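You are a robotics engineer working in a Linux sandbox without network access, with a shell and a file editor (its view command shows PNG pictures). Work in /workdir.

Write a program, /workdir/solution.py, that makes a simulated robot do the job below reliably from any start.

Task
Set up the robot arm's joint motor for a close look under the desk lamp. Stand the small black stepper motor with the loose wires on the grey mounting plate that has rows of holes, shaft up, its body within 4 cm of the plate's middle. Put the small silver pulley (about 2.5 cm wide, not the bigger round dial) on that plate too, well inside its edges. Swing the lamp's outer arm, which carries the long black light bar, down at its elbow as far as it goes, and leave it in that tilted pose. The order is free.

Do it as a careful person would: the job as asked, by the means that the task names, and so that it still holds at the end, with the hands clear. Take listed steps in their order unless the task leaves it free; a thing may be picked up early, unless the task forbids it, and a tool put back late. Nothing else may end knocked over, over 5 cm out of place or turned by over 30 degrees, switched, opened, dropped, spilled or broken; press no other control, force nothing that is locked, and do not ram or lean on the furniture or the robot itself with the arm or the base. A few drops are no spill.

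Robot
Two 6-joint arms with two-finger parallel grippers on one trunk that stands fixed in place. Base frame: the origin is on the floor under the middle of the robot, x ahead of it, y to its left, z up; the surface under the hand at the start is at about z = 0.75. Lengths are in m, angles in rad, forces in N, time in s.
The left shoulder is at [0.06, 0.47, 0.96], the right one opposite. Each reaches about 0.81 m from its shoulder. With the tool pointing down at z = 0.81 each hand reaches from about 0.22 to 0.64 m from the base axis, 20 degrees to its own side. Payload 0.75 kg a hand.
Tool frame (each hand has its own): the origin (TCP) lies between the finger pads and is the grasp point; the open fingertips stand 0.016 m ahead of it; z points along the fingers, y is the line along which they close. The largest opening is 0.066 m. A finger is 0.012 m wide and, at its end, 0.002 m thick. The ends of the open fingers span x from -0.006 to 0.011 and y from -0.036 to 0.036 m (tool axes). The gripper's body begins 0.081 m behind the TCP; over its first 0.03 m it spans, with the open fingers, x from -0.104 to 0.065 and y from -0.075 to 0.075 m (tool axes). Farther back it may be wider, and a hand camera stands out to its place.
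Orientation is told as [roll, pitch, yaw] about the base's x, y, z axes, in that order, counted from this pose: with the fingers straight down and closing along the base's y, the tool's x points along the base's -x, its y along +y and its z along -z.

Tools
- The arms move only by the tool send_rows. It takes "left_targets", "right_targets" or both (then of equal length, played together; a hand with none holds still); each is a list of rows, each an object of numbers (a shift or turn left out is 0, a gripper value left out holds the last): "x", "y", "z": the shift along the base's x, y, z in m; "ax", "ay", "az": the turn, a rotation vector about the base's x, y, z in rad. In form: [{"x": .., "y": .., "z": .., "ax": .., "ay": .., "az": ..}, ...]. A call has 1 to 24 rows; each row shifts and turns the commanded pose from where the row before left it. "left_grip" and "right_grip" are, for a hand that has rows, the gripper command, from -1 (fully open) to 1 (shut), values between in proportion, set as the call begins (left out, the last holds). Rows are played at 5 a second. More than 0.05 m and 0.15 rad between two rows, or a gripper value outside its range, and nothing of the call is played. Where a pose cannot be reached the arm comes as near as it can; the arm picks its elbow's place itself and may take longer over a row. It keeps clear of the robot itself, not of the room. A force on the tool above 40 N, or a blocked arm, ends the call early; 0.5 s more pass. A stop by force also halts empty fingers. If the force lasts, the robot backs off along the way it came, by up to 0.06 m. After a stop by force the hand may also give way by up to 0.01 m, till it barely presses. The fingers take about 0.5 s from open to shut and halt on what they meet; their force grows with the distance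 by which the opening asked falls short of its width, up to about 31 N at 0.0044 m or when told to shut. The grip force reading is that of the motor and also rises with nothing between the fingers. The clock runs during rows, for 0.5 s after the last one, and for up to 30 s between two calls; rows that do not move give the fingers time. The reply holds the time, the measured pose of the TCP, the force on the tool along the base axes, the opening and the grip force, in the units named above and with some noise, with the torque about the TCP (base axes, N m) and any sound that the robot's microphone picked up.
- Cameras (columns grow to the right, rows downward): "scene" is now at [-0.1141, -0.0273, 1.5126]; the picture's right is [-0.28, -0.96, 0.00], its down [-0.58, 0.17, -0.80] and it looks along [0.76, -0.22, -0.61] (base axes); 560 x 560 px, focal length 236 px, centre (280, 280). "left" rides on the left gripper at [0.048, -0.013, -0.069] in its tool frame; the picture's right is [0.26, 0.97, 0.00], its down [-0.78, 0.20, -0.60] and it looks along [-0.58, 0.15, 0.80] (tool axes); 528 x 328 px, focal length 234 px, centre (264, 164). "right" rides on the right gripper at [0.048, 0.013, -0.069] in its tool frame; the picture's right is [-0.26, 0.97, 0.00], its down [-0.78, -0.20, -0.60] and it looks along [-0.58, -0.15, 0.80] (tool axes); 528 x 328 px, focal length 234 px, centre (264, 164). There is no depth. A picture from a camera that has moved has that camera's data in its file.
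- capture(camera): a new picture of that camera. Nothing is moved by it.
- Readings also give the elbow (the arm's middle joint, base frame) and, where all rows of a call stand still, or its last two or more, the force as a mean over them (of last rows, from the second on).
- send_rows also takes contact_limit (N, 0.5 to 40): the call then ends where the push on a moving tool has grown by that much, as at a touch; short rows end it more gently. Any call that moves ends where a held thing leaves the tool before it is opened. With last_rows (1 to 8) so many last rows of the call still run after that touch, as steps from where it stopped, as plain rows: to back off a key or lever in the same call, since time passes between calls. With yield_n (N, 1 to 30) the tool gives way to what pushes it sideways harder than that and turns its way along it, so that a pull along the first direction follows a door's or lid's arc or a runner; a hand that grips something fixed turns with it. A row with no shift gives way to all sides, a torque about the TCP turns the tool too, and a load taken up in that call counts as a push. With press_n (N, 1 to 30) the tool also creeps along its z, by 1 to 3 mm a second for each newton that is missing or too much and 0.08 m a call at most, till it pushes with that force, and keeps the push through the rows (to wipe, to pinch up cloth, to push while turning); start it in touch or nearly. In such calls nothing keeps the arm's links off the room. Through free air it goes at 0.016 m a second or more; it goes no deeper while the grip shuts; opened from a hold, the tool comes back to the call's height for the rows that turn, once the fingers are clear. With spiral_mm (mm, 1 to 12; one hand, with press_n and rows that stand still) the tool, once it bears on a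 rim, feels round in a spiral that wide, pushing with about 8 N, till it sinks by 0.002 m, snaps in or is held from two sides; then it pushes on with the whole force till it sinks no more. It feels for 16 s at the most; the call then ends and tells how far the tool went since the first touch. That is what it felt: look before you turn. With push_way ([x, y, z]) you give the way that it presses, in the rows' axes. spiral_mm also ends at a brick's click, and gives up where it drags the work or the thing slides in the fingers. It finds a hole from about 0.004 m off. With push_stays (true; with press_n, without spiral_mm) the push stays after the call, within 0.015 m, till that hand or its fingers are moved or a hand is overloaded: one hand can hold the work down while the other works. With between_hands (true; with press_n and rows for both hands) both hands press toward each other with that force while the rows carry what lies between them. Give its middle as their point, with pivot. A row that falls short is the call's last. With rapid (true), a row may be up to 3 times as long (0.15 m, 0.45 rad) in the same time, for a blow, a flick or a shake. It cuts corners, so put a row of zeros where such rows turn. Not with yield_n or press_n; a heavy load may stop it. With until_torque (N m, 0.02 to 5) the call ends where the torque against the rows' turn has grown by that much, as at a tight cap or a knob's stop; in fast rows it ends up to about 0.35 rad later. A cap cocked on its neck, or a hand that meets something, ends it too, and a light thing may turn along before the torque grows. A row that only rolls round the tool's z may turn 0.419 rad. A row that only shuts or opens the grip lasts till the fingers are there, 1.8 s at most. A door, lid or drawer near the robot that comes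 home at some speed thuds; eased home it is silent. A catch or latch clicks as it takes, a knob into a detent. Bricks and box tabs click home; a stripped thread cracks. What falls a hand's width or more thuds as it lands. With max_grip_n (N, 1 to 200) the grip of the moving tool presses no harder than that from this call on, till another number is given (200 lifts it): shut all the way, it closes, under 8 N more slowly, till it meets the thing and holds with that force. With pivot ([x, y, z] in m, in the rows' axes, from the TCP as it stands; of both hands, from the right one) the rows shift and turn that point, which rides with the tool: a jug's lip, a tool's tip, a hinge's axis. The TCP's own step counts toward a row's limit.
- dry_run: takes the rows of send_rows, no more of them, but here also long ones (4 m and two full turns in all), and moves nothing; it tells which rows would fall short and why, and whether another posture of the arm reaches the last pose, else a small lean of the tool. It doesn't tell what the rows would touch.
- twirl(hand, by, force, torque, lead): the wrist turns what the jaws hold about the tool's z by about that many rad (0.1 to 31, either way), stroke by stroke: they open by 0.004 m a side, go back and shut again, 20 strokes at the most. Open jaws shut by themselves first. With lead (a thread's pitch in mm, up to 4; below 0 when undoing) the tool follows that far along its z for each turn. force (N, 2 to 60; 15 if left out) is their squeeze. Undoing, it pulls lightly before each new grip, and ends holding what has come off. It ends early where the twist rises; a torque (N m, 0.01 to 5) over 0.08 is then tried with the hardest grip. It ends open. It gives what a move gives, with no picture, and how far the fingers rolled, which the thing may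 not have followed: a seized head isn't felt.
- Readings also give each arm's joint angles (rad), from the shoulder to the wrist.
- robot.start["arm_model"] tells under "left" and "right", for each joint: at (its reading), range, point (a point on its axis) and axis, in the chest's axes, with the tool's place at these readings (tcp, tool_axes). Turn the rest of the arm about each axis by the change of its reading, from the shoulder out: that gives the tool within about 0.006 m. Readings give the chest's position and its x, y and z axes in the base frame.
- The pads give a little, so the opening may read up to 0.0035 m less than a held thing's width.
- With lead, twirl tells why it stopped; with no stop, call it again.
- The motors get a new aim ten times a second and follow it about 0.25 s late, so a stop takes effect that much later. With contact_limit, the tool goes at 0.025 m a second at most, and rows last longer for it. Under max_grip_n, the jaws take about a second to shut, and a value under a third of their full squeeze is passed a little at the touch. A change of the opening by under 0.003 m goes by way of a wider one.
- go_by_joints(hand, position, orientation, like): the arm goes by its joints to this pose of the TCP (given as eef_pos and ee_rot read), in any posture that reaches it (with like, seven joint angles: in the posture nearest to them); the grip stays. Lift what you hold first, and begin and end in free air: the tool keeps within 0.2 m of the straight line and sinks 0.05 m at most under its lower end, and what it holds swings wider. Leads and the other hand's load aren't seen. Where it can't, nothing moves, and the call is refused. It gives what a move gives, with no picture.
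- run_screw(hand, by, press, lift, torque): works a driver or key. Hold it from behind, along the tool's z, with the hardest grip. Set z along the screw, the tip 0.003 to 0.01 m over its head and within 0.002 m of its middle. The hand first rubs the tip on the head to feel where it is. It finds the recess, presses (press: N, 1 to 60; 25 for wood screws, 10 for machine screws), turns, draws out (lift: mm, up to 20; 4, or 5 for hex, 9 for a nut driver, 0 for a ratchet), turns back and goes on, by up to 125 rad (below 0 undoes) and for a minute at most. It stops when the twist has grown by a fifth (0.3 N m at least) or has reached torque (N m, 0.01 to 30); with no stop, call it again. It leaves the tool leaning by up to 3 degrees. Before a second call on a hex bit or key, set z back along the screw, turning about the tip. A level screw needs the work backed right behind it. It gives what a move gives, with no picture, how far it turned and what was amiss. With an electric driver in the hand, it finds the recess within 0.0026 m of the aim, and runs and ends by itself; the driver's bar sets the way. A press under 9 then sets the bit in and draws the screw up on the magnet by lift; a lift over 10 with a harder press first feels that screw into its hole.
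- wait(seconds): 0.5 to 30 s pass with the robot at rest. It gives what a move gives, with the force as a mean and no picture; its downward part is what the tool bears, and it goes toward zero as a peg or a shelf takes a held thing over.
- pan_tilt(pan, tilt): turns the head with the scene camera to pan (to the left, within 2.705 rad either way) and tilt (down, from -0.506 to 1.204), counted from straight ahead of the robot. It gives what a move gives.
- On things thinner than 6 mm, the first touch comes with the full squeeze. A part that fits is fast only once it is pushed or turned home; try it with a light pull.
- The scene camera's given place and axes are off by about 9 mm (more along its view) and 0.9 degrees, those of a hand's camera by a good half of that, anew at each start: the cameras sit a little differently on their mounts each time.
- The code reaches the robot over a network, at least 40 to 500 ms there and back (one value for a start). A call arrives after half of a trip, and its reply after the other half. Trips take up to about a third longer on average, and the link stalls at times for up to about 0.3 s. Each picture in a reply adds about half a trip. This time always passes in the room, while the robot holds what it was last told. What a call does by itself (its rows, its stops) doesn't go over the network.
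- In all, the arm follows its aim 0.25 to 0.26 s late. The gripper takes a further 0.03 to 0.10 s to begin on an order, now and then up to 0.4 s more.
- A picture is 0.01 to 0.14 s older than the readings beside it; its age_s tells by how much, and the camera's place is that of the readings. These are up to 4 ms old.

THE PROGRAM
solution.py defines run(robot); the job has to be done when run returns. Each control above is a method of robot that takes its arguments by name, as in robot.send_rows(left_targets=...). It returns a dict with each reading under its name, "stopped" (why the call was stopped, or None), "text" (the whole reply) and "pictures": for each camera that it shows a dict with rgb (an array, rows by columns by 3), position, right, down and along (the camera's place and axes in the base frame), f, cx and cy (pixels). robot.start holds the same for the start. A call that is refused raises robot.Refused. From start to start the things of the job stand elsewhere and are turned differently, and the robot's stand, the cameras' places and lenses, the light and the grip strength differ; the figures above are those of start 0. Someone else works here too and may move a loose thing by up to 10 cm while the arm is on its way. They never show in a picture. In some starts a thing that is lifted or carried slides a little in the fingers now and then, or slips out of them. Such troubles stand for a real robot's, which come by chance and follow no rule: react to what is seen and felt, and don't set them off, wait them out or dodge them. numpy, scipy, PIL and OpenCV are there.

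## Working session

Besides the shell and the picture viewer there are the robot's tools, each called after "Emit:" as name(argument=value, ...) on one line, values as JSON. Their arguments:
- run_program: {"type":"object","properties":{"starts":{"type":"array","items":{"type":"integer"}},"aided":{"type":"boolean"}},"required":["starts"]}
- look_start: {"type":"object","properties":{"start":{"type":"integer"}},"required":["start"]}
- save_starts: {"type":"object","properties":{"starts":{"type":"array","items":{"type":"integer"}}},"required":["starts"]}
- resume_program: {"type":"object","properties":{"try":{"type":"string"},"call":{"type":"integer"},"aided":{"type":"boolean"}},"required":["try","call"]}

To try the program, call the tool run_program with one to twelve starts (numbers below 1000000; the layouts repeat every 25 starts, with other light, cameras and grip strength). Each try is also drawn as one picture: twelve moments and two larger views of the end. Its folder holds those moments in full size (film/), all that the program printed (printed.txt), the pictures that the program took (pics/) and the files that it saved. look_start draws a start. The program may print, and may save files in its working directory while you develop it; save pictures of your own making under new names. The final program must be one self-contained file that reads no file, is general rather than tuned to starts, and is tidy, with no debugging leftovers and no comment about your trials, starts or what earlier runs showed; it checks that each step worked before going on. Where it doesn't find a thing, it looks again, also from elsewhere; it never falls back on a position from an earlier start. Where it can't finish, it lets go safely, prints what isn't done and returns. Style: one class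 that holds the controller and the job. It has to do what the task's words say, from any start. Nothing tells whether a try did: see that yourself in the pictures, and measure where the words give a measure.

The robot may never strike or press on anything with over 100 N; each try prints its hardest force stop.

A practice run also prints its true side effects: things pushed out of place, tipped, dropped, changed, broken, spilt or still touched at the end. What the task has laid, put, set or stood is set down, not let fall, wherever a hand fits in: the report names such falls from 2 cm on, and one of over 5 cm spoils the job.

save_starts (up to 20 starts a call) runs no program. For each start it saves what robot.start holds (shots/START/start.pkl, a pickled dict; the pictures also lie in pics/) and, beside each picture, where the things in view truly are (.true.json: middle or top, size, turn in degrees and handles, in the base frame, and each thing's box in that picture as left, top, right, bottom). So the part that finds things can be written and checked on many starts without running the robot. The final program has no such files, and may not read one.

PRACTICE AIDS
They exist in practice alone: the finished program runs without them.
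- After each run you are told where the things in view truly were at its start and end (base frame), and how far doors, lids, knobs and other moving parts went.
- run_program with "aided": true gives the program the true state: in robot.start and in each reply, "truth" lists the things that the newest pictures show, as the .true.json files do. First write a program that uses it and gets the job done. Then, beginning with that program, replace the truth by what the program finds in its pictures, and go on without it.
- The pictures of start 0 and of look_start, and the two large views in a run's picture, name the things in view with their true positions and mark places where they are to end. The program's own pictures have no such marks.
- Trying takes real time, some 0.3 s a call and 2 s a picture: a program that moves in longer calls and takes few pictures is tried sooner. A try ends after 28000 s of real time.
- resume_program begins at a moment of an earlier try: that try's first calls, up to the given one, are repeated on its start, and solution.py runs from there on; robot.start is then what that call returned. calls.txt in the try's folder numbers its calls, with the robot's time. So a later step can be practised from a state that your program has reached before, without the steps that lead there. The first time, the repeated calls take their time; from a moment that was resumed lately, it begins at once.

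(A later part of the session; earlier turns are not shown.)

View /workdir/v/a.png

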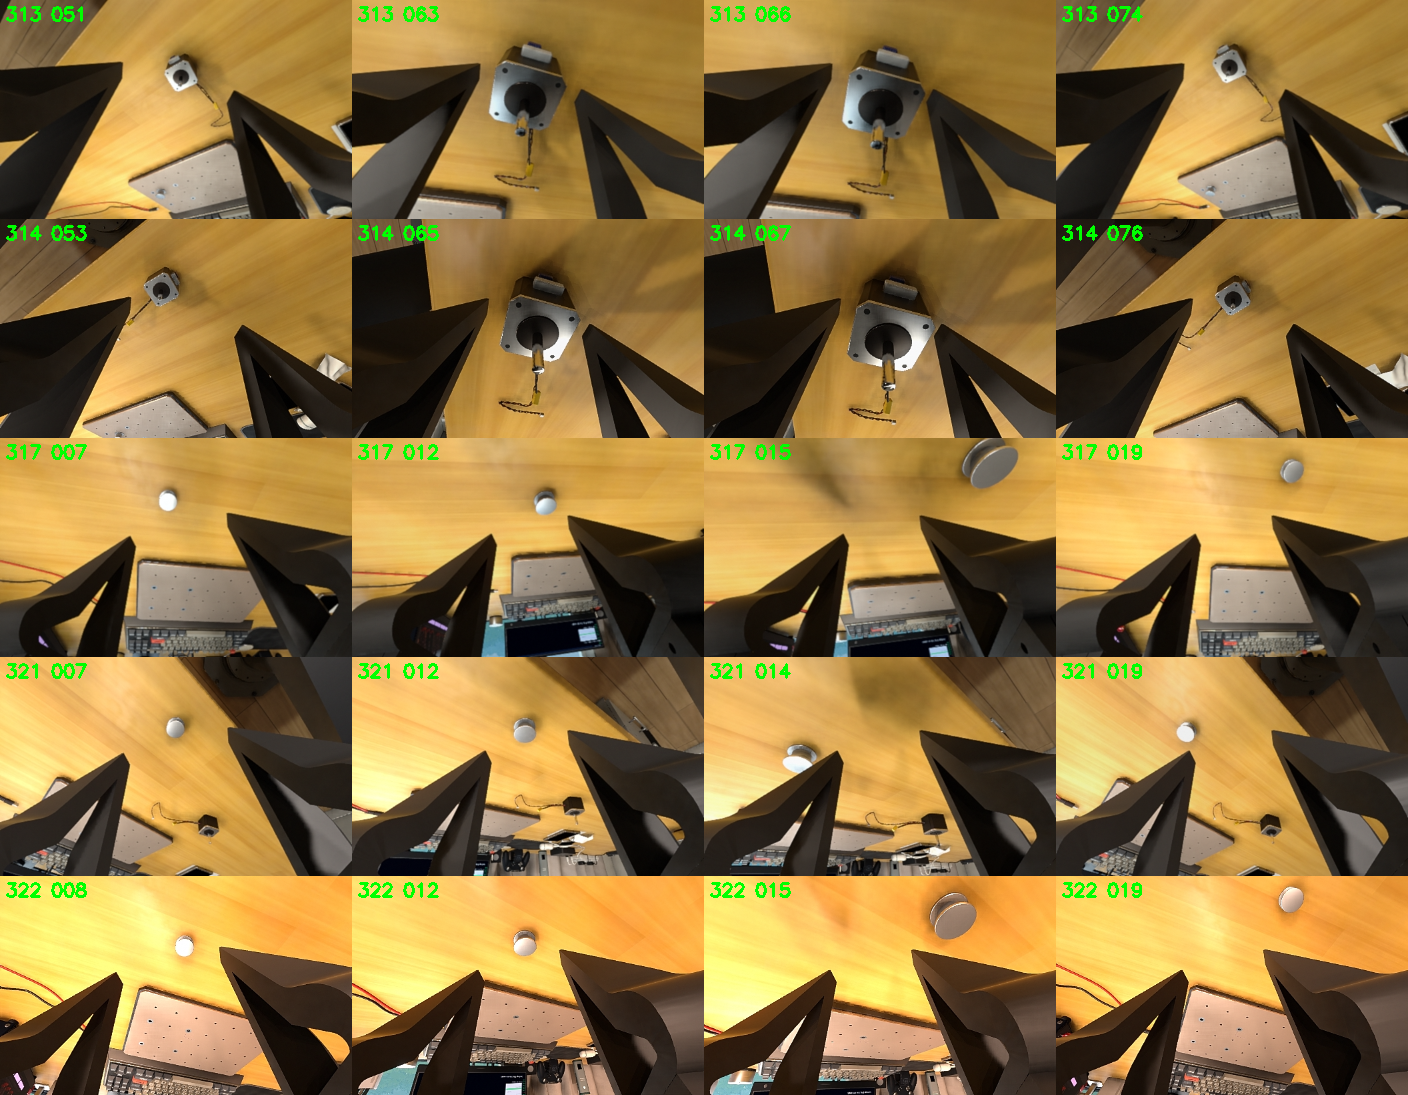

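Emit:
run_program(starts=[400,401,402,403,404,405,406,407,408,409,410,411])

```text
start 400: the program ran to its end; ended at 191 s after 140 calls; force stops 0; side effects: none; picture: runs/031_start400/film.png
truly, at the start (base frame, m): stepper motor middle [0.389, 0.034, 0.766], turned 1.0 degrees; mounting plate top [0.626, -0.097, 0.766], turned -90.0 degrees; large pulley middle [0.39, -0.067, 0.757], turned 114.0 degrees; lamp head middle [0.559, -0.298, 1.253], turned to -25.0 degrees (shut -25.0, open 25.0); bolt middle [0.3, -0.62, 0.759], turned -10.0 degrees; nut middle [0.375, -0.615, 0.754], turned -90.0 degrees; run switch middle [0.367, -0.711, 0.794], turned to -22.0 degrees (shut -22.0, open 22.0); bolt middle [0.29, -0.655, 0.759], turned 7.0 degrees; steel parts dish middle [0.36, 0.66, 0.771], turned -90.0 degrees; nut middle [0.385, -0.645, 0.754], turned -70.0 degrees
truly, at the end (base frame, m): stepper motor middle [0.656, -0.056, 0.782], turned 40.0 degrees; mounting plate top [0.626, -0.097, 0.766], turned -90.0 degrees; large pulley middle [0.598, -0.172, 0.773], turned 98.0 degrees; lamp head middle [0.633, -0.298, 1.104], turned to 25.0 degrees (shut -25.0, open 25.0); bolt middle [0.3, -0.62, 0.759], turned -10.0 degrees; bolt middle [0.29, -0.655, 0.759], turned 7.0 degrees; nut middle [0.375, -0.615, 0.754], turned -90.0 degrees; run switch middle [0.367, -0.711, 0.794], turned to -22.0 degrees (shut -22.0, open 22.0); washer middle [0.42, -0.62, 0.751], turned -90.0 degrees; steel parts dish middle [0.36, 0.66, 0.771], turned -90.0 degrees; washer middle [0.44, -0.65, 0.751], turned -90.0 degrees; motor test jig middle [0.385, -0.76, 0.78], turned -90.0 degrees; test disc middle [0.385, -0.8, 0.822], turned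 to -0.0 degrees (shut 0.0, open 360.0); supply lead middle [0.57, -0.631, 0.753]; supply lead middle [0.612, -0.616, 0.753]; kitchen scale middle [0.37, 0.86, 0.759], turned -90.0 degrees
truly, parts that move: lamp head turns from -25 (shut) to 25 (open) degrees: -25 at the start, -25 to 25 on the way, 25 at the end; run switch turns from -22 (shut) to 22 (open) degrees: -22 at the start, -22 to -22 on the way, -22 at the end; kitchen scale tare button slides from 0 (shut) to 2 (open) mm: -0 at the start, -0 to -0 on the way, -0 at the end; test disc turns from 0 (shut) to 360 (open) degrees: -0 at the start, -0 to -0 on the way, -0 at the end; space key slides from 0 (shut) to 4 (open) mm: -0 at the start, -0 to -0 on the way, -0 at the end; right ctrl key slides from 0 (shut) to 4 (open) mm: -0 at the start, -0 to -0 on the way, -0 at the end; left arrow key slides from 0 (shut) to 4 (open) mm: -0 at the start, -0 to -0 on the way, -0 at the end; down arrow key slides from 0 (shut) to 4 (open) mm: -0 at the start, -0 to -0 on the way, -0 at the end
Done.

start 401: the program ran to its end; ended at 192 s after 184 calls; force stops 0; side effects: none; picture: runs/031_start401/film.png
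truly, at the start (base frame, m): stepper motor middle [0.353, 0.006, 0.766], turned 100.0 degrees; mounting plate top [0.576, -0.097, 0.766], turned -90.0 degrees; large pulley middle [0.259, -0.225, 0.757], turned 96.0 degrees; lamp head middle [0.509, -0.298, 1.253], turned to -25.0 degrees (shut -25.0, open 25.0); nut middle [0.325, -0.615, 0.754], turned -90.0 degrees; bolt middle [0.25, -0.62, 0.759], turned -10.0 degrees; steel parts dish middle [0.31, 0.66, 0.771], turned -90.0 degrees; run switch middle [0.317, -0.711, 0.794], turned to -22.0 degrees (shut -22.0, open 22.0); upper door latch middle [0.679, -0.465, 0.934], turned to 0.0 degrees (shut 0.0, open 90.0); washer middle [0.37, -0.62, 0.751], turned -90.0 degrees; nut middle [0.335, -0.645, 0.754], turned -70.0 degrees; bolt middle [0.24, -0.655, 0.759], turned 7.0 degrees
truly, at the end (base frame, m): stepper motor middle [0.604, -0.069, 0.782], turned 37.0 degrees; mounting plate top [0.576, -0.097, 0.766], turned -90.0 degrees; large pulley middle [0.562, -0.18, 0.773], turned -6.0 degrees; lamp head middle [0.583, -0.298, 1.104], turned to 25.0 degrees (shut -25.0, open 25.0); bolt middle [0.25, -0.62, 0.759], turned -10.0 degrees; nut middle [0.325, -0.615, 0.754], turned -90.0 degrees; bolt middle [0.24, -0.655, 0.759], turned 7.0 degrees; nut middle [0.335, -0.645, 0.754], turned -70.0 degrees; washer middle [0.37, -0.62, 0.751], turned -90.0 degrees; steel parts dish middle [0.31, 0.66, 0.771], turned -90.0 degrees; run switch middle [0.317, -0.711, 0.794], turned to -22.0 degrees (shut -22.0, open 22.0); motor test jig middle [0.335, -0.76, 0.78], turned -90.0 degrees; test disc middle [0.335, -0.8, 0.822], turned to -0.0 degrees (shut 0.0, open 360.0); supply lead middle [0.52, -0.631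, 0.753]; kitchen scale tare button middle [0.234, 0.805, 0.769], slid to -0.0 (shut 0.0, open 0.002); supply lead middle [0.562, -0.616, 0.753]
truly, parts that move: lamp head turns from -25 (shut) to 25 (open) degrees: -25 at the start, -25 to 25 on the way, 25 at the end; run switch turns from -22 (shut) to 22 (open) degrees: -22 at the start, -22 to -22 on the way, -22 at the end; upper door latch turns from 0 (shut) to 90 (open) degrees: 0 at the start, 0 to 0 on the way, 0 at the end; kitchen scale tare button slides from 0 (shut) to 2 (open) mm: -0 at the start, -0 to -0 on the way, -0 at the end; test disc turns from 0 (shut) to 360 (open) degrees: -0 at the start, -0 to -0 on the way, -0 at the end; motor shaft turns from 0 (shut) to 360 (open) degrees: 0 at the start, 0 to 0 on the way, 0 at the end; right shift key slides from 0 (shut) to 4 (open) mm: -0 at the start, -0 to -0 on the way, -0 at the end; enter key slides from 0 (shut) to 4 (open) mm: -0 at the start, -0 to -0 on the way, -0 at the end
Done.

start 402: the program ran to its end; ended at 197 s after 155 calls; force stops 0; side effects: none; picture: runs/031_start402/film.png
truly, at the start (base frame, m): stepper motor middle [0.355, 0.112, 0.766], turned -84.0 degrees; mounting plate top [0.626, -0.097, 0.766], turned -90.0 degrees; large pulley middle [0.367, -0.226, 0.757], turned -51.0 degrees; lamp head middle [0.559, -0.298, 1.253], turned to -25.0 degrees (shut -25.0, open 25.0); bolt middle [0.3, -0.62, 0.759], turned -10.0 degrees; nut middle [0.375, -0.615, 0.754], turned -90.0 degrees; bolt middle [0.29, -0.655, 0.759], turned 7.0 degrees; steel parts dish middle [0.36, 0.66, 0.771], turned -90.0 degrees; nut middle [0.385, -0.645, 0.754], turned -70.0 degrees
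truly, at the end (base frame, m): stepper motor middle [0.649, -0.049, 0.782], turned 40.0 degrees; mounting plate top [0.626, -0.097, 0.766], turned -90.0 degrees; large pulley middle [0.621, -0.189, 0.773], turned -70.0 degrees; lamp head middle [0.633, -0.298, 1.104], turned to 25.0 degrees (shut -25.0, open 25.0); bolt middle [0.3, -0.62, 0.759], turned -10.0 degrees; bolt middle [0.29, -0.655, 0.759], turned 7.0 degrees; nut middle [0.375, -0.615, 0.754], turned -90.0 degrees; run switch middle [0.367, -0.711, 0.794], turned to -22.0 degrees (shut -22.0, open 22.0); washer middle [0.42, -0.62, 0.751], turned -90.0 degrees; steel parts dish middle [0.36, 0.66, 0.771], turned -90.0 degrees; washer middle [0.44, -0.65, 0.751], turned -90.0 degrees; motor test jig middle [0.385, -0.76, 0.78], turned -90.0 degrees; test disc middle [0.385, -0.8, 0.822], turned to -0.0 degrees (shut 0.0, open 360.0); supply lead middle [0.57, -0.631, 0.753]; supply lead middle [0.612, -0.616, 0.753]
truly, parts that move: lamp head turns from -25 (shut) to 25 (open) degrees: -25 at the start, -25 to 25 on the way, 25 at the end; kitchen scale tare button slides from 0 (shut) to 2 (open) mm: -0 at the start, -0 to -0 on the way, -0 at the end; test disc turns from 0 (shut) to 360 (open) degrees: -0 at the start, -0 to -0 on the way, -0 at the end; right arrow key slides from 0 (shut) to 4 (open) mm: -0 at the start, -0 to -0 on the way, -0 at the end; down arrow key slides from 0 (shut) to 4 (open) mm: -0 at the start, -0 to -0 on the way, -0 at the end; left arrow key slides from 0 (shut) to 4 (open) mm: -0 at the start, -0 to -0 on the way, -0 at the end; right ctrl key slides from 0 (shut) to 4 (open) mm: -0 at the start, -0 to -0 on the way, -0 at the end; menu key slides from 0 (shut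) to 4 (open) mm: -0 at the start, -0 to -0 on the way, -0 at the end
Done.

start 403: the program ran to its end; ended at 245 s after 165 calls; force stops 0; side effects: none; picture: runs/031_start403/film.png
truly, at the start (base frame, m): stepper motor middle [0.365, 0.202, 0.766], turned 110.0 degrees; mounting plate top [0.626, -0.097, 0.766], turned -90.0 degrees; large pulley middle [0.465, -0.265, 0.757], turned 119.0 degrees; lamp head middle [0.559, -0.298, 1.253], turned to -25.0 degrees (shut -25.0, open 25.0); bolt middle [0.3, -0.62, 0.759], turned -10.0 degrees; nut middle [0.375, -0.615, 0.754], turned -90.0 degrees; steel parts dish middle [0.36, 0.66, 0.771], turned -90.0 degrees; bolt middle [0.29, -0.655, 0.759], turned 7.0 degrees; run switch middle [0.367, -0.711, 0.794], turned to -22.0 degrees (shut -22.0, open 22.0)
truly, at the end (base frame, m): stepper motor middle [0.666, -0.072, 0.782], turned 33.0 degrees; mounting plate top [0.626, -0.097, 0.766], turned -90.0 degrees; large pulley middle [0.598, -0.185, 0.773], turned 125.0 degrees; lamp head middle [0.633, -0.298, 1.104], turned to 25.0 degrees (shut -25.0, open 25.0); bolt middle [0.3, -0.62, 0.759], turned -10.0 degrees; bolt middle [0.29, -0.655, 0.759], turned 7.0 degrees; nut middle [0.375, -0.615, 0.754], turned -90.0 degrees; nut middle [0.385, -0.645, 0.754], turned -70.0 degrees; steel parts dish middle [0.36, 0.66, 0.771], turned -90.0 degrees; washer middle [0.42, -0.62, 0.751], turned -90.0 degrees; run switch middle [0.367, -0.711, 0.794], turned to -22.0 degrees (shut -22.0, open 22.0); washer middle [0.44, -0.65, 0.751], turned -90.0 degrees; motor test jig middle [0.385, -0.76, 0.78], turned -90.0 degrees; test disc middle [0.385, -0.8, 0.822], turned to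 -0.0 degrees (shut 0.0, open 360.0); supply lead middle [0.57, -0.631, 0.753]; supply lead middle [0.612, -0.616, 0.753]
truly, parts that move: lamp head turns from -25 (shut) to 25 (open) degrees: -25 at the start, -25 to 25 on the way, 25 at the end; run switch turns from -22 (shut) to 22 (open) degrees: -22 at the start, -22 to -22 on the way, -22 at the end; kitchen scale tare button slides from 0 (shut) to 2 (open) mm: -0 at the start, -0 to -0 on the way, -0 at the end; motor shaft turns from 0 (shut) to 360 (open) degrees: -0 at the start, -0 to -0 on the way, 0 at the end; test disc turns from 0 (shut) to 360 (open) degrees: -0 at the start, -0 to -0 on the way, -0 at the end; right arrow key slides from 0 (shut) to 4 (open) mm: -0 at the start, -0 to -0 on the way, -0 at the end; down arrow key slides from 0 (shut) to 4 (open) mm: -0 at the start, -0 to -0 on the way, -0 at the end; left arrow key slides from 0 (shut) to 4 (open) mm: -0 at the start, -0 to -0 on the way, -0 at the end
Done.

start 404: the program ran to its end; ended at 225 s after 154 calls; force stops 0; side effects: none; picture: runs/031_start404/film.png
truly, at the start (base frame, m): stepper motor middle [0.308, 0.104, 0.766], turned -150.0 degrees; mounting plate top [0.626, -0.147, 0.766], turned -90.0 degrees; large pulley middle [0.388, -0.268, 0.757], turned 47.0 degrees; lamp head middle [0.559, -0.348, 1.253], turned to -25.0 degrees (shut -25.0, open 25.0); steel parts dish middle [0.36, 0.61, 0.771], turned -90.0 degrees; bolt middle [0.3, -0.67, 0.759], turned -10.0 degrees
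truly, at the end (base frame, m): stepper motor middle [0.657, -0.095, 0.782], turned 35.0 degrees; mounting plate top [0.626, -0.147, 0.766], turned -90.0 degrees; large pulley middle [0.596, -0.246, 0.773], turned 26.0 degrees; lamp head middle [0.633, -0.348, 1.104], turned to 25.0 degrees (shut -25.0, open 25.0); steel parts dish middle [0.36, 0.61, 0.771], turned -90.0 degrees; bolt middle [0.3, -0.67, 0.759], turned -10.0 degrees; bolt middle [0.29, -0.705, 0.759], turned 7.0 degrees; washer middle [0.42, -0.67, 0.751], turned -90.0 degrees; run switch middle [0.367, -0.761, 0.794], turned to -22.0 degrees (shut -22.0, open 22.0); motor test jig middle [0.385, -0.81, 0.78], turned -90.0 degrees; test disc middle [0.385, -0.85, 0.822], turned to -0.0 degrees (shut 0.0, open 360.0); kitchen scale middle [0.37, 0.81, 0.759], turned -90.0 degrees; supply lead middle [0.57, -0.681, 0.753]; supply lead middle [0.612, -0.666, 0.753]
truly, parts that move: lamp head turns from -25 (shut) to 25 (open) degrees: -25 at the start, -25 to 25 on the way, 25 at the end; kitchen scale tare button slides from 0 (shut) to 2 (open) mm: -0 at the start, -0 to -0 on the way, -0 at the end; test disc turns from 0 (shut) to 360 (open) degrees: -0 at the start, -0 to -0 on the way, -0 at the end; upper door latch turns from 0 (shut) to 90 (open) degrees: 0 at the start, 0 to 0 on the way, 0 at the end; right arrow key slides from 0 (shut) to 4 (open) mm: -0 at the start, -0 to -0 on the way, -0 at the end; down arrow key slides from 0 (shut) to 4 (open) mm: -0 at the start, -0 to -0 on the way, -0 at the end; left arrow key slides from 0 (shut) to 4 (open) mm: -0 at the start, -0 to -0 on the way, -0 at the end; right ctrl key slides from 0 (shut) to 4 (open) mm: -0 at the start, -0 to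 -0 on the way, -0 at the end
Done.

start 405: the program ran to its end; ended at 168 s after 139 calls; force stops 0; side effects: none; picture: runs/031_start405/film.png
truly, at the start (base frame, m): stepper motor middle [0.326, 0.137, 0.766], turned 73.0 degrees; mounting plate top [0.626, -0.097, 0.766], turned -90.0 degrees; large pulley middle [0.345, -0.177, 0.757], turned -114.0 degrees; lamp head middle [0.559, -0.298, 1.253], turned to -25.0 degrees (shut -25.0, open 25.0); bolt middle [0.3, -0.62, 0.759], turned -10.0 degrees; nut middle [0.375, -0.615, 0.754], turned -90.0 degrees; steel parts dish middle [0.36, 0.66, 0.771], turned -90.0 degrees; bolt middle [0.29, -0.655, 0.759], turned 7.0 degrees
truly, at the end (base frame, m): stepper motor middle [0.667, -0.068, 0.782], turned 33.0 degrees; mounting plate top [0.626, -0.097, 0.766], turned -90.0 degrees; large pulley middle [0.609, -0.199, 0.773], turned -123.0 degrees; lamp head middle [0.633, -0.298, 1.104], turned to 25.0 degrees (shut -25.0, open 25.0); bolt middle [0.3, -0.62, 0.759], turned -10.0 degrees; bolt middle [0.29, -0.655, 0.759], turned 7.0 degrees; nut middle [0.375, -0.615, 0.754], turned -90.0 degrees; steel parts dish middle [0.36, 0.66, 0.771], turned -90.0 degrees; washer middle [0.42, -0.62, 0.751], turned -90.0 degrees; run switch middle [0.367, -0.711, 0.794], turned to -22.0 degrees (shut -22.0, open 22.0); washer middle [0.44, -0.65, 0.751], turned -90.0 degrees; motor test jig middle [0.385, -0.76, 0.78], turned -90.0 degrees; test disc middle [0.385, -0.8, 0.822], turned to -0.0 degrees (shut 0.0, open 360.0); supply lead middle [0.57, -0.631, 0.753]; supply lead middle [0.612, -0.616, 0.753]; crumpled tissue middle [0.628, 0.347, 0.764]
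truly, parts that move: lamp head turns from -25 (shut) to 25 (open) degrees: -25 at the start, -25 to 25 on the way, 25 at the end; kitchen scale tare button slides from 0 (shut) to 2 (open) mm: -0 at the start, -0 to -0 on the way, -0 at the end; test disc turns from 0 (shut) to 360 (open) degrees: -0 at the start, -0 to -0 on the way, -0 at the end; down arrow key slides from 0 (shut) to 4 (open) mm: -0 at the start, -0 to -0 on the way, -0 at the end; right arrow key slides from 0 (shut) to 4 (open) mm: -0 at the start, -0 to -0 on the way, -0 at the end; left arrow key slides from 0 (shut) to 4 (open) mm: -0 at the start, -0 to -0 on the way, -0 at the end; space key slides from 0 (shut) to 4 (open) mm: -0 at the start, -0 to -0 on the way, -0 at the end; right ctrl key slides from 0 (shut) to 4 (open) mm: -0 at the start, -0 to -0 on the way, -0 at the end
Done.

start 406: the program ran to its end; ended at 218 s after 209 calls; force stops 0; side effects: none; picture: runs/031_start406/film.png
truly, at the start (base frame, m): stepper motor middle [0.244, 0.054, 0.766], turned -98.0 degrees; mounting plate top [0.576, -0.097, 0.766], turned -90.0 degrees; large pulley middle [0.246, -0.109, 0.757], turned -52.0 degrees; lamp head middle [0.509, -0.298, 1.253], turned to -25.0 degrees (shut -25.0, open 25.0); nut middle [0.325, -0.615, 0.754], turned -90.0 degrees; bolt middle [0.25, -0.62, 0.759], turned -10.0 degrees; run switch middle [0.317, -0.711, 0.794], turned to -22.0 degrees (shut -22.0, open 22.0); washer middle [0.37, -0.62, 0.751], turned -90.0 degrees; steel parts dish middle [0.31, 0.66, 0.771], turned -90.0 degrees; upper door latch middle [0.679, -0.465, 0.934], turned to 0.0 degrees (shut 0.0, open 90.0); nut middle [0.335, -0.645, 0.754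], turned -70.0 degrees; bolt middle [0.24, -0.655, 0.759], turned 7.0 degrees
truly, at the end (base frame, m): stepper motor middle [0.6, -0.048, 0.782], turned 39.0 degrees; mounting plate top [0.576, -0.097, 0.766], turned -90.0 degrees; large pulley middle [0.536, -0.179, 0.773], turned -157.0 degrees; lamp head middle [0.583, -0.298, 1.104], turned to 25.0 degrees (shut -25.0, open 25.0); bolt middle [0.25, -0.62, 0.759], turned -10.0 degrees; nut middle [0.325, -0.615, 0.754], turned -90.0 degrees; bolt middle [0.24, -0.655, 0.759], turned 7.0 degrees; nut middle [0.335, -0.645, 0.754], turned -70.0 degrees; washer middle [0.37, -0.62, 0.751], turned -90.0 degrees; run switch middle [0.317, -0.711, 0.794], turned to -22.0 degrees (shut -22.0, open 22.0); steel parts dish middle [0.31, 0.66, 0.771], turned -90.0 degrees; washer middle [0.39, -0.65, 0.751], turned -90.0 degrees; motor test jig middle [0.335, -0.76, 0.78], turned -90.0 degrees; test disc middle [0.335, -0.8, 0.822], turned to -0.0 degrees (shut 0.0, open 360.0); supply lead middle [0.52, -0.631, 0.753]; supply lead middle [0.562, -0.616, 0.753]
truly, parts that move: lamp head turns from -25 (shut) to 25 (open) degrees: -25 at the start, -25 to 25 on the way, 25 at the end; run switch turns from -22 (shut) to 22 (open) degrees: -22 at the start, -22 to -22 on the way, -22 at the end; upper door latch turns from 0 (shut) to 90 (open) degrees: 0 at the start, 0 to 0 on the way, 0 at the end; kitchen scale tare button slides from 0 (shut) to 2 (open) mm: -0 at the start, -0 to -0 on the way, -0 at the end; test disc turns from 0 (shut) to 360 (open) degrees: -0 at the start, -0 to -0 on the way, -0 at the end; motor shaft turns from 0 (shut) to 360 (open) degrees: 0 at the start, 0 to 0 on the way, -0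 at the end; space key slides from 0 (shut) to 4 (open) mm: -0 at the start, -0 to -0 on the way, -0 at the end; right shift key slides from 0 (shut) to 4 (open) mm: -0 at the start, -0 to -0 on the way, -0 at the end
Done.

start 407: the program ran to its end; ended at 206 s after 161 calls; force stops 0; side effects: none; picture: runs/031_start407/film.png
truly, at the start (base frame, m): stepper motor middle [0.424, 0.133, 0.766], turned -46.0 degrees; mounting plate top [0.626, -0.097, 0.766], turned -90.0 degrees; large pulley middle [0.447, -0.283, 0.757], turned 13.0 degrees; lamp head middle [0.559, -0.298, 1.253], turned to -25.0 degrees (shut -25.0, open 25.0); bolt middle [0.3, -0.62, 0.759], turned -10.0 degrees; nut middle [0.375, -0.615, 0.754], turned -90.0 degrees; bolt middle [0.29, -0.655, 0.759], turned 7.0 degrees; steel parts dish middle [0.36, 0.66, 0.771], turned -90.0 degrees; nut middle [0.385, -0.645, 0.754], turned -70.0 degrees
truly, at the end (base frame, m): stepper motor middle [0.651, -0.06, 0.782], turned 38.0 degrees; mounting plate top [0.626, -0.097, 0.766], turned -90.0 degrees; large pulley middle [0.592, -0.177, 0.773], turned 20.0 degrees; lamp head middle [0.633, -0.298, 1.104], turned to 25.0 degrees (shut -25.0, open 25.0); bolt middle [0.3, -0.62, 0.759], turned -10.0 degrees; bolt middle [0.29, -0.655, 0.759], turned 7.0 degrees; nut middle [0.375, -0.615, 0.754], turned -90.0 degrees; nut middle [0.385, -0.645, 0.754], turned -70.0 degrees; run switch middle [0.367, -0.711, 0.794], turned to -22.0 degrees (shut -22.0, open 22.0); washer middle [0.42, -0.62, 0.751], turned -90.0 degrees; steel parts dish middle [0.36, 0.66, 0.771], turned -90.0 degrees; washer middle [0.44, -0.65, 0.751], turned -90.0 degrees; motor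 test jig middle [0.385, -0.76, 0.78], turned -90.0 degrees; test disc middle [0.385, -0.8, 0.822], turned to -0.0 degrees (shut 0.0, open 360.0); supply lead middle [0.57, -0.631, 0.753]; supply lead middle [0.612, -0.616, 0.753]
truly, parts that move: lamp head turns from -25 (shut) to 25 (open) degrees: -25 at the start, -25 to 25 on the way, 25 at the end; kitchen scale tare button slides from 0 (shut) to 2 (open) mm: -0 at the start, -0 to -0 on the way, -0 at the end; motor shaft turns from 0 (shut) to 360 (open) degrees: 0 at the start, 0 to 0 on the way, -0 at the end; test disc turns from 0 (shut) to 360 (open) degrees: -0 at the start, -0 to -0 on the way, -0 at the end; right arrow key slides from 0 (shut) to 4 (open) mm: -0 at the start, -0 to -0 on the way, -0 at the end; down arrow key slides from 0 (shut) to 4 (open) mm: -0 at the start, -0 to -0 on the way, -0 at the end; left arrow key slides from 0 (shut) to 4 (open) mm: -0 at the start, -0 to -0 on the way, -0 at the end; right ctrl key slides from 0 (shut) to 4 (open) mm: -0 at the start, -0 to -0 on the way, -0 at the end
Done.

start 408: the program ran to its end; ended at 204 s after 150 calls; force stops 0; side effects: none; picture: runs/031_start408/film.png
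truly, at the start (base frame, m): stepper motor middle [0.325, 0.075, 0.766], turned -66.0 degrees; mounting plate top [0.626, -0.097, 0.766], turned -90.0 degrees; large pulley middle [0.481, -0.268, 0.757], turned -134.0 degrees; lamp head middle [0.559, -0.298, 1.253], turned to -25.0 degrees (shut -25.0, open 25.0); bolt middle [0.3, -0.62, 0.759], turned -10.0 degrees; nut middle [0.375, -0.615, 0.754], turned -90.0 degrees; bolt middle [0.29, -0.655, 0.759], turned 7.0 degrees; steel parts dish middle [0.36, 0.66, 0.771], turned -90.0 degrees; nut middle [0.385, -0.645, 0.754], turned -70.0 degrees
truly, at the end (base frame, m): stepper motor middle [0.653, -0.044, 0.782], turned 37.0 degrees; mounting plate top [0.626, -0.097, 0.766], turned -90.0 degrees; large pulley middle [0.565, -0.194, 0.773], turned -130.0 degrees; lamp head middle [0.633, -0.298, 1.104], turned to 25.0 degrees (shut -25.0, open 25.0); bolt middle [0.3, -0.62, 0.759], turned -10.0 degrees; bolt middle [0.29, -0.655, 0.759], turned 7.0 degrees; nut middle [0.375, -0.615, 0.754], turned -90.0 degrees; nut middle [0.385, -0.645, 0.754], turned -70.0 degrees; washer middle [0.42, -0.62, 0.751], turned -90.0 degrees; washer middle [0.44, -0.65, 0.751], turned -90.0 degrees; motor test jig middle [0.385, -0.76, 0.78], turned -90.0 degrees; test disc middle [0.385, -0.8, 0.822], turned to -0.0 degrees (shut 0.0, open 360.0); supply lead middle [0.57, -0.631, 0.753]; supply lead middle [0.612, -0.616, 0.753]
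truly, parts that move: lamp head turns from -25 (shut) to 25 (open) degrees: -25 at the start, -25 to 25 on the way, 25 at the end; kitchen scale tare button slides from 0 (shut) to 2 (open) mm: -0 at the start, -0 to -0 on the way, -0 at the end; test disc turns from 0 (shut) to 360 (open) degrees: -0 at the start, -0 to -0 on the way, -0 at the end; system key slides from 0 (shut) to 4 (open) mm: -0 at the start, -0 to -0 on the way, -0 at the end; right shift key slides from 0 (shut) to 4 (open) mm: -0 at the start, -0 to -0 on the way, -0 at the end; right alt key slides from 0 (shut) to 4 (open) mm: -0 at the start, -0 to -0 on the way, -0 at the end; slash key slides from 0 (shut) to 4 (open) mm: -0 at the start, -0 to -0 on the way, -0 at the end; enter key slides from 0 (shut) to 4 (open) mm: -0 at the start, -0 to -0 on the way, -0 at the end
Done.

start 409: the program ran to its end; ended at 140 s after 115 calls; force stops 0; side effects: none; picture: runs/031_start409/film.png
truly, at the start (base frame, m): stepper motor middle [0.372, -0.025, 0.766], turned 14.0 degrees; mounting plate top [0.626, -0.147, 0.766], turned -90.0 degrees; large pulley middle [0.487, -0.308, 0.757], turned -168.0 degrees; lamp head middle [0.559, -0.348, 1.253], turned to -25.0 degrees (shut -25.0, open 25.0); steel parts dish middle [0.36, 0.61, 0.771], turned -90.0 degrees; bolt middle [0.3, -0.67, 0.759], turned -10.0 degrees
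truly, at the end (base frame, m): stepper motor middle [0.661, -0.108, 0.782], turned 27.0 degrees; mounting plate top [0.626, -0.147, 0.766], turned -90.0 degrees; lamp head middle [0.633, -0.348, 1.104], turned to 25.0 degrees (shut -25.0, open 25.0); steel parts dish middle [0.36, 0.61, 0.771], turned -90.0 degrees; bolt middle [0.3, -0.67, 0.759], turned -10.0 degrees; bolt middle [0.29, -0.705, 0.759], turned 7.0 degrees; washer middle [0.42, -0.67, 0.751], turned -90.0 degrees; kitchen scale tare button middle [0.284, 0.755, 0.769], slid to -0.0 (shut 0.0, open 0.002); washer middle [0.44, -0.7, 0.751], turned -90.0 degrees; motor test jig middle [0.385, -0.81, 0.78], turned -90.0 degrees; kitchen scale middle [0.37, 0.81, 0.759], turned -90.0 degrees; test disc middle [0.385, -0.85, 0.822], turned to -0.0 degrees (shut 0.0, open 360.0); supply lead middle [0.57, -0.681, 0.753]; supply lead middle [0.612, -0.666, 0.753]
truly, parts that move: lamp head turns from -25 (shut) to 25 (open) degrees: -25 at the start, -25 to 25 on the way, 25 at the end; kitchen scale tare button slides from 0 (shut) to 2 (open) mm: -0 at the start, -0 to -0 on the way, -0 at the end; test disc turns from 0 (shut) to 360 (open) degrees: -0 at the start, -0 to -0 on the way, -0 at the end; dot key slides from 0 (shut) to 4 (open) mm: -0 at the start, -0 to -0 on the way, -0 at the end; space key slides from 0 (shut) to 4 (open) mm: -0 at the start, -0 to -0 on the way, -0 at the end; letter l key slides from 0 (shut) to 4 (open) mm: -0 at the start, -0 to -0 on the way, -0 at the end; letter k key slides from 0 (shut) to 4 (open) mm: -0 at the start, -0 to -0 on the way, -0 at the end; right arrow key slides from 0 (shut) to 4 (open) mm: -0 at the start, -0 to -0 on the way, -0 at the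 end
Done.

start 410: the program ran to its end; ended at 192 s after 154 calls; force stops 1, the hardest at 40 N; side effects: none; picture: runs/031_start410/film.png
truly, at the start (base frame, m): stepper motor middle [0.444, 0.139, 0.766], turned -37.0 degrees; mounting plate top [0.626, -0.097, 0.766], turned -90.0 degrees; large pulley middle [0.404, -0.161, 0.757], turned -74.0 degrees; lamp head middle [0.559, -0.298, 1.253], turned to -25.0 degrees (shut -25.0, open 25.0); bolt middle [0.3, -0.62, 0.759], turned -10.0 degrees; nut middle [0.375, -0.615, 0.754], turned -90.0 degrees; steel parts dish middle [0.36, 0.66, 0.771], turned -90.0 degrees; run switch middle [0.367, -0.711, 0.794], turned to -22.0 degrees (shut -22.0, open 22.0); bolt middle [0.29, -0.655, 0.759], turned 7.0 degrees; nut middle [0.385, -0.645, 0.754], turned -70.0 degrees
truly, at the end (base frame, m): stepper motor middle [0.659, -0.056, 0.782], turned 37.0 degrees; mounting plate top [0.626, -0.097, 0.766], turned -90.0 degrees; large pulley middle [0.602, -0.193, 0.773], turned -93.0 degrees; lamp head middle [0.633, -0.298, 1.104], turned to 25.0 degrees (shut -25.0, open 25.0); bolt middle [0.3, -0.62, 0.759], turned -10.0 degrees; bolt middle [0.29, -0.655, 0.759], turned 7.0 degrees; nut middle [0.375, -0.615, 0.754], turned -90.0 degrees; run switch middle [0.367, -0.711, 0.794], turned to -22.0 degrees (shut -22.0, open 22.0); washer middle [0.42, -0.62, 0.751], turned -90.0 degrees; steel parts dish middle [0.36, 0.66, 0.771], turned -90.0 degrees; washer middle [0.44, -0.65, 0.751], turned -90.0 degrees; motor test jig middle [0.385, -0.76, 0.78], turned -90.0 degrees; test disc middle [0.385, -0.8, 0.822], turned to -0.0 degrees (shut 0.0, open 360.0); supply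 lead middle [0.57, -0.631, 0.753]; supply lead middle [0.612, -0.616, 0.753]
truly, parts that move: lamp head turns from -25 (shut) to 25 (open) degrees: -25 at the start, -25 to 25 on the way, 25 at the end; run switch turns from -22 (shut) to 22 (open) degrees: -22 at the start, -22 to -22 on the way, -22 at the end; kitchen scale tare button slides from 0 (shut) to 2 (open) mm: -0 at the start, -0 to -0 on the way, -0 at the end; motor shaft turns from 0 (shut) to 360 (open) degrees: 0 at the start, 0 to 0 on the way, 0 at the end; test disc turns from 0 (shut) to 360 (open) degrees: -0 at the start, -0 to -0 on the way, -0 at the end; down arrow key slides from 0 (shut) to 4 (open) mm: -0 at the start, -0 to -0 on the way, -0 at the end; right arrow key slides from 0 (shut) to 4 (open) mm: -0 at the start, -0 to -0 on the way, -0 at the end; right shift key slides from 0 (shut) to 4 (open) mm: -0 at the start, -0 to -0 on the way, -0 at the end
Done.

start 411: the program ran to its end; ended at 215 s after 144 calls; force stops 0; side effects: none; picture: runs/031_start411/film.png
truly, at the start (base frame, m): stepper motor middle [0.445, 0.166, 0.766], turned 44.0 degrees; mounting plate top [0.626, -0.097, 0.766], turned -90.0 degrees; large pulley middle [0.336, -0.301, 0.757], turned 121.0 degrees; lamp head middle [0.559, -0.298, 1.253], turned to -25.0 degrees (shut -25.0, open 25.0); bolt middle [0.3, -0.62, 0.759], turned -10.0 degrees; nut middle [0.375, -0.615, 0.754], turned -90.0 degrees; run switch middle [0.367, -0.711, 0.794], turned to -22.0 degrees (shut -22.0, open 22.0); bolt middle [0.29, -0.655, 0.759], turned 7.0 degrees; steel parts dish middle [0.36, 0.66, 0.771], turned -90.0 degrees; nut middle [0.385, -0.645, 0.754], turned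 -70.0 degrees
truly, at the end (base frame, m): stepper motor middle [0.658, -0.052, 0.782], turned 42.0 degrees; mounting plate top [0.626, -0.097, 0.766], turned -90.0 degrees; large pulley middle [0.599, -0.17, 0.773], turned 136.0 degrees; lamp head middle [0.633, -0.298, 1.104], turned to 25.0 degrees (shut -25.0, open 25.0); bolt middle [0.3, -0.62, 0.759], turned -10.0 degrees; bolt middle [0.29, -0.655, 0.759], turned 7.0 degrees; nut middle [0.375, -0.615, 0.754], turned -90.0 degrees; run switch middle [0.367, -0.711, 0.794], turned to -22.0 degrees (shut -22.0, open 22.0); washer middle [0.42, -0.62, 0.751], turned -90.0 degrees; steel parts dish middle [0.36, 0.66, 0.771], turned -90.0 degrees; washer middle [0.44, -0.65, 0.751], turned -90.0 degrees; motor test jig middle [0.385, -0.76, 0.78], turned -90.0 degrees; test disc middle [0.385, -0.8, 0.822], turned to -0.0 degrees (shut 0.0, open 360.0); supply lead middle [0.57, -0.631, 0.753]; supply lead middle [0.612, -0.616, 0.753]; crumpled tissue middle [0.628, 0.347, 0.764]
truly, parts that move: lamp head turns from -25 (shut) to 25 (open) degrees: -25 at the start, -25 to 25 on the way, 25 at the end; run switch turns from -22 (shut) to 22 (open) degrees: -22 at the start, -22 to -22 on the way, -22 at the end; kitchen scale tare button slides from 0 (shut) to 2 (open) mm: -0 at the start, -0 to -0 on the way, -0 at the end; motor shaft turns from 0 (shut) to 360 (open) degrees: 0 at the start, 0 to 0 on the way, 0 at the end; test disc turns from 0 (shut) to 360 (open) degrees: -0 at the start, -0 to -0 on the way, -0 at the end; lower door latch turns from 0 (shut) to 90 (open) degrees: -0 at the start, -0 to -0 on the way, -0 at the end; computer power button slides from 0 (shut) to 2 (open) mm: -0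 at the start, -0 to -0 on the way, -0 at the end; down arrow key slides from 0 (shut) to 4 (open) mm: -0 at the start, -0 to -0 on the way, -0 at the end
Done.
```

```bash
cd /workdir && cmp dev/main.py solution.py && echo same; python dev/seq.py 031; python dev/goal.py "400 .656 -.056 40 .626 -.097" "401 .604 -.069 37 .576 -.097" "402 .649 -.049 40 .626 -.097" "403 .666 -.072 33 .626 -.097" "404 .657 -.095 35 .626 -.147" "405 .667 -.068 33 .626 -.097" "406 .6 -.048 39 .576 -.097" "407 .651 -.06 38 .626 -.097" "408 .653 -.044 37 .626 -.097" "409 .661 -.108 27 .626 -.147" "410 .659 -.056 37 .626 -.097" "411 .658 -.052 42 .626 -.097"; cat dev/goal.py dev/seq.py; ls
```

```text
same
400 |Rrrrrrrrr R|LllllllLrrrrrrrrrr R| |||
401 |RrrR rR rrrrrrrrrrrr R|Rrrrrrrrrr R| |||
402 |Rrrrrrrrr R|Lllllllll Lrrrrrrrrrr R| |||
403 |Rrrrrrrrr R|LllLllllllll Lrrrrrrrrrr R| |||
404 |Rrrrrrrrr R|Llllllll Lrrrrrrrrr R| |||
405 |Rrrrrrrrr R|rrrrrrr R|Lrrrrrrrrrrr R| |||
406 |R rrrrrrrrr R|L llllllll LrRRrrrrrrrrrr R| |||
407 |Rrrrrrrrrr R|Llllllll Lrrrrrrrrrrrr R| |||
408 |Rrrrrrrr R|Llllllll Lrrrrrrrrrr R| |||
409 |Rrrrrrrrrr R|Rrrrrrrrrrr R| |||
410 |Rrrrrrrrr R|Llllllll Lrrrrrrrrrr R| |||
411 |Rrrrrrrrrr R|Llllllll Lrrrrrrrrr R| |||
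400 [-2. -3.] 4
401 [ -7. -14.] 16
402 [-9.  4.] 10
403 [  2. -15.] 15
404 [-5. 11.] 12
405 [  3. -11.] 11
406 [-9.  5.] 11
407 [-9. -6.] 11
408 [-8. 11.] 13
409 [-6.  3.] 7
410 [-2. -1.] 2
411 [ 1. -0.] 1
import sys,re,numpy as np
# usage: goal.py "mx my yaw px py"...
for a in sys.argv[1:]:
    s,mx,my,yw,px,py=map(float,a.split())
    t=np.radians(yw-1); R=np.array([[np.cos(t),-np.sin(t)],[np.sin(t),np.cos(t)]])
    b=np.array([mx,my])+R@[-0.053,-0.014]
    print(int(s),(1000*(b-[px,py])).round(),round(1000*np.linalg.norm(b-[px,py])))
import sys,glob,json,cv2,numpy as np
ims=[]
for d in sorted(glob.glob(f'/workdir/runs/{sys.argv[1]}_start*')):
    F=[f for f in sorted(glob.glob(d+'/pics/*.png')) if not f.split('/')[-1].startswith('000')]
    s='';last=None
    for f in F:
        n=int(f.split('/')[-1][:3]); c=f.split('_')[-1][0]
        z=json.load(open(f[:-4]+'.json'))['position'][2]
        s+=(' ' if last and n-last>9 else '')+('|' if c=='s' else c.upper() if z>0.945 else c); last=n
    print(d[-3:],s)
    h=[f for f in F if 'right' in f][-1]; im=cv2.resize(cv2.imread(h),(396,246)); cv2.putText(im,d[-3:],(5,20),0,0.6,(0,255,0),2); ims.append(im)
cv2.imwrite('/workdir/v/a.png',np.vstack([np.hstack(ims[i:i+3]) for i in range(0,12,3)]))
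__pycache__
dev
pics
runs
shots
solution.py
start0
v
```

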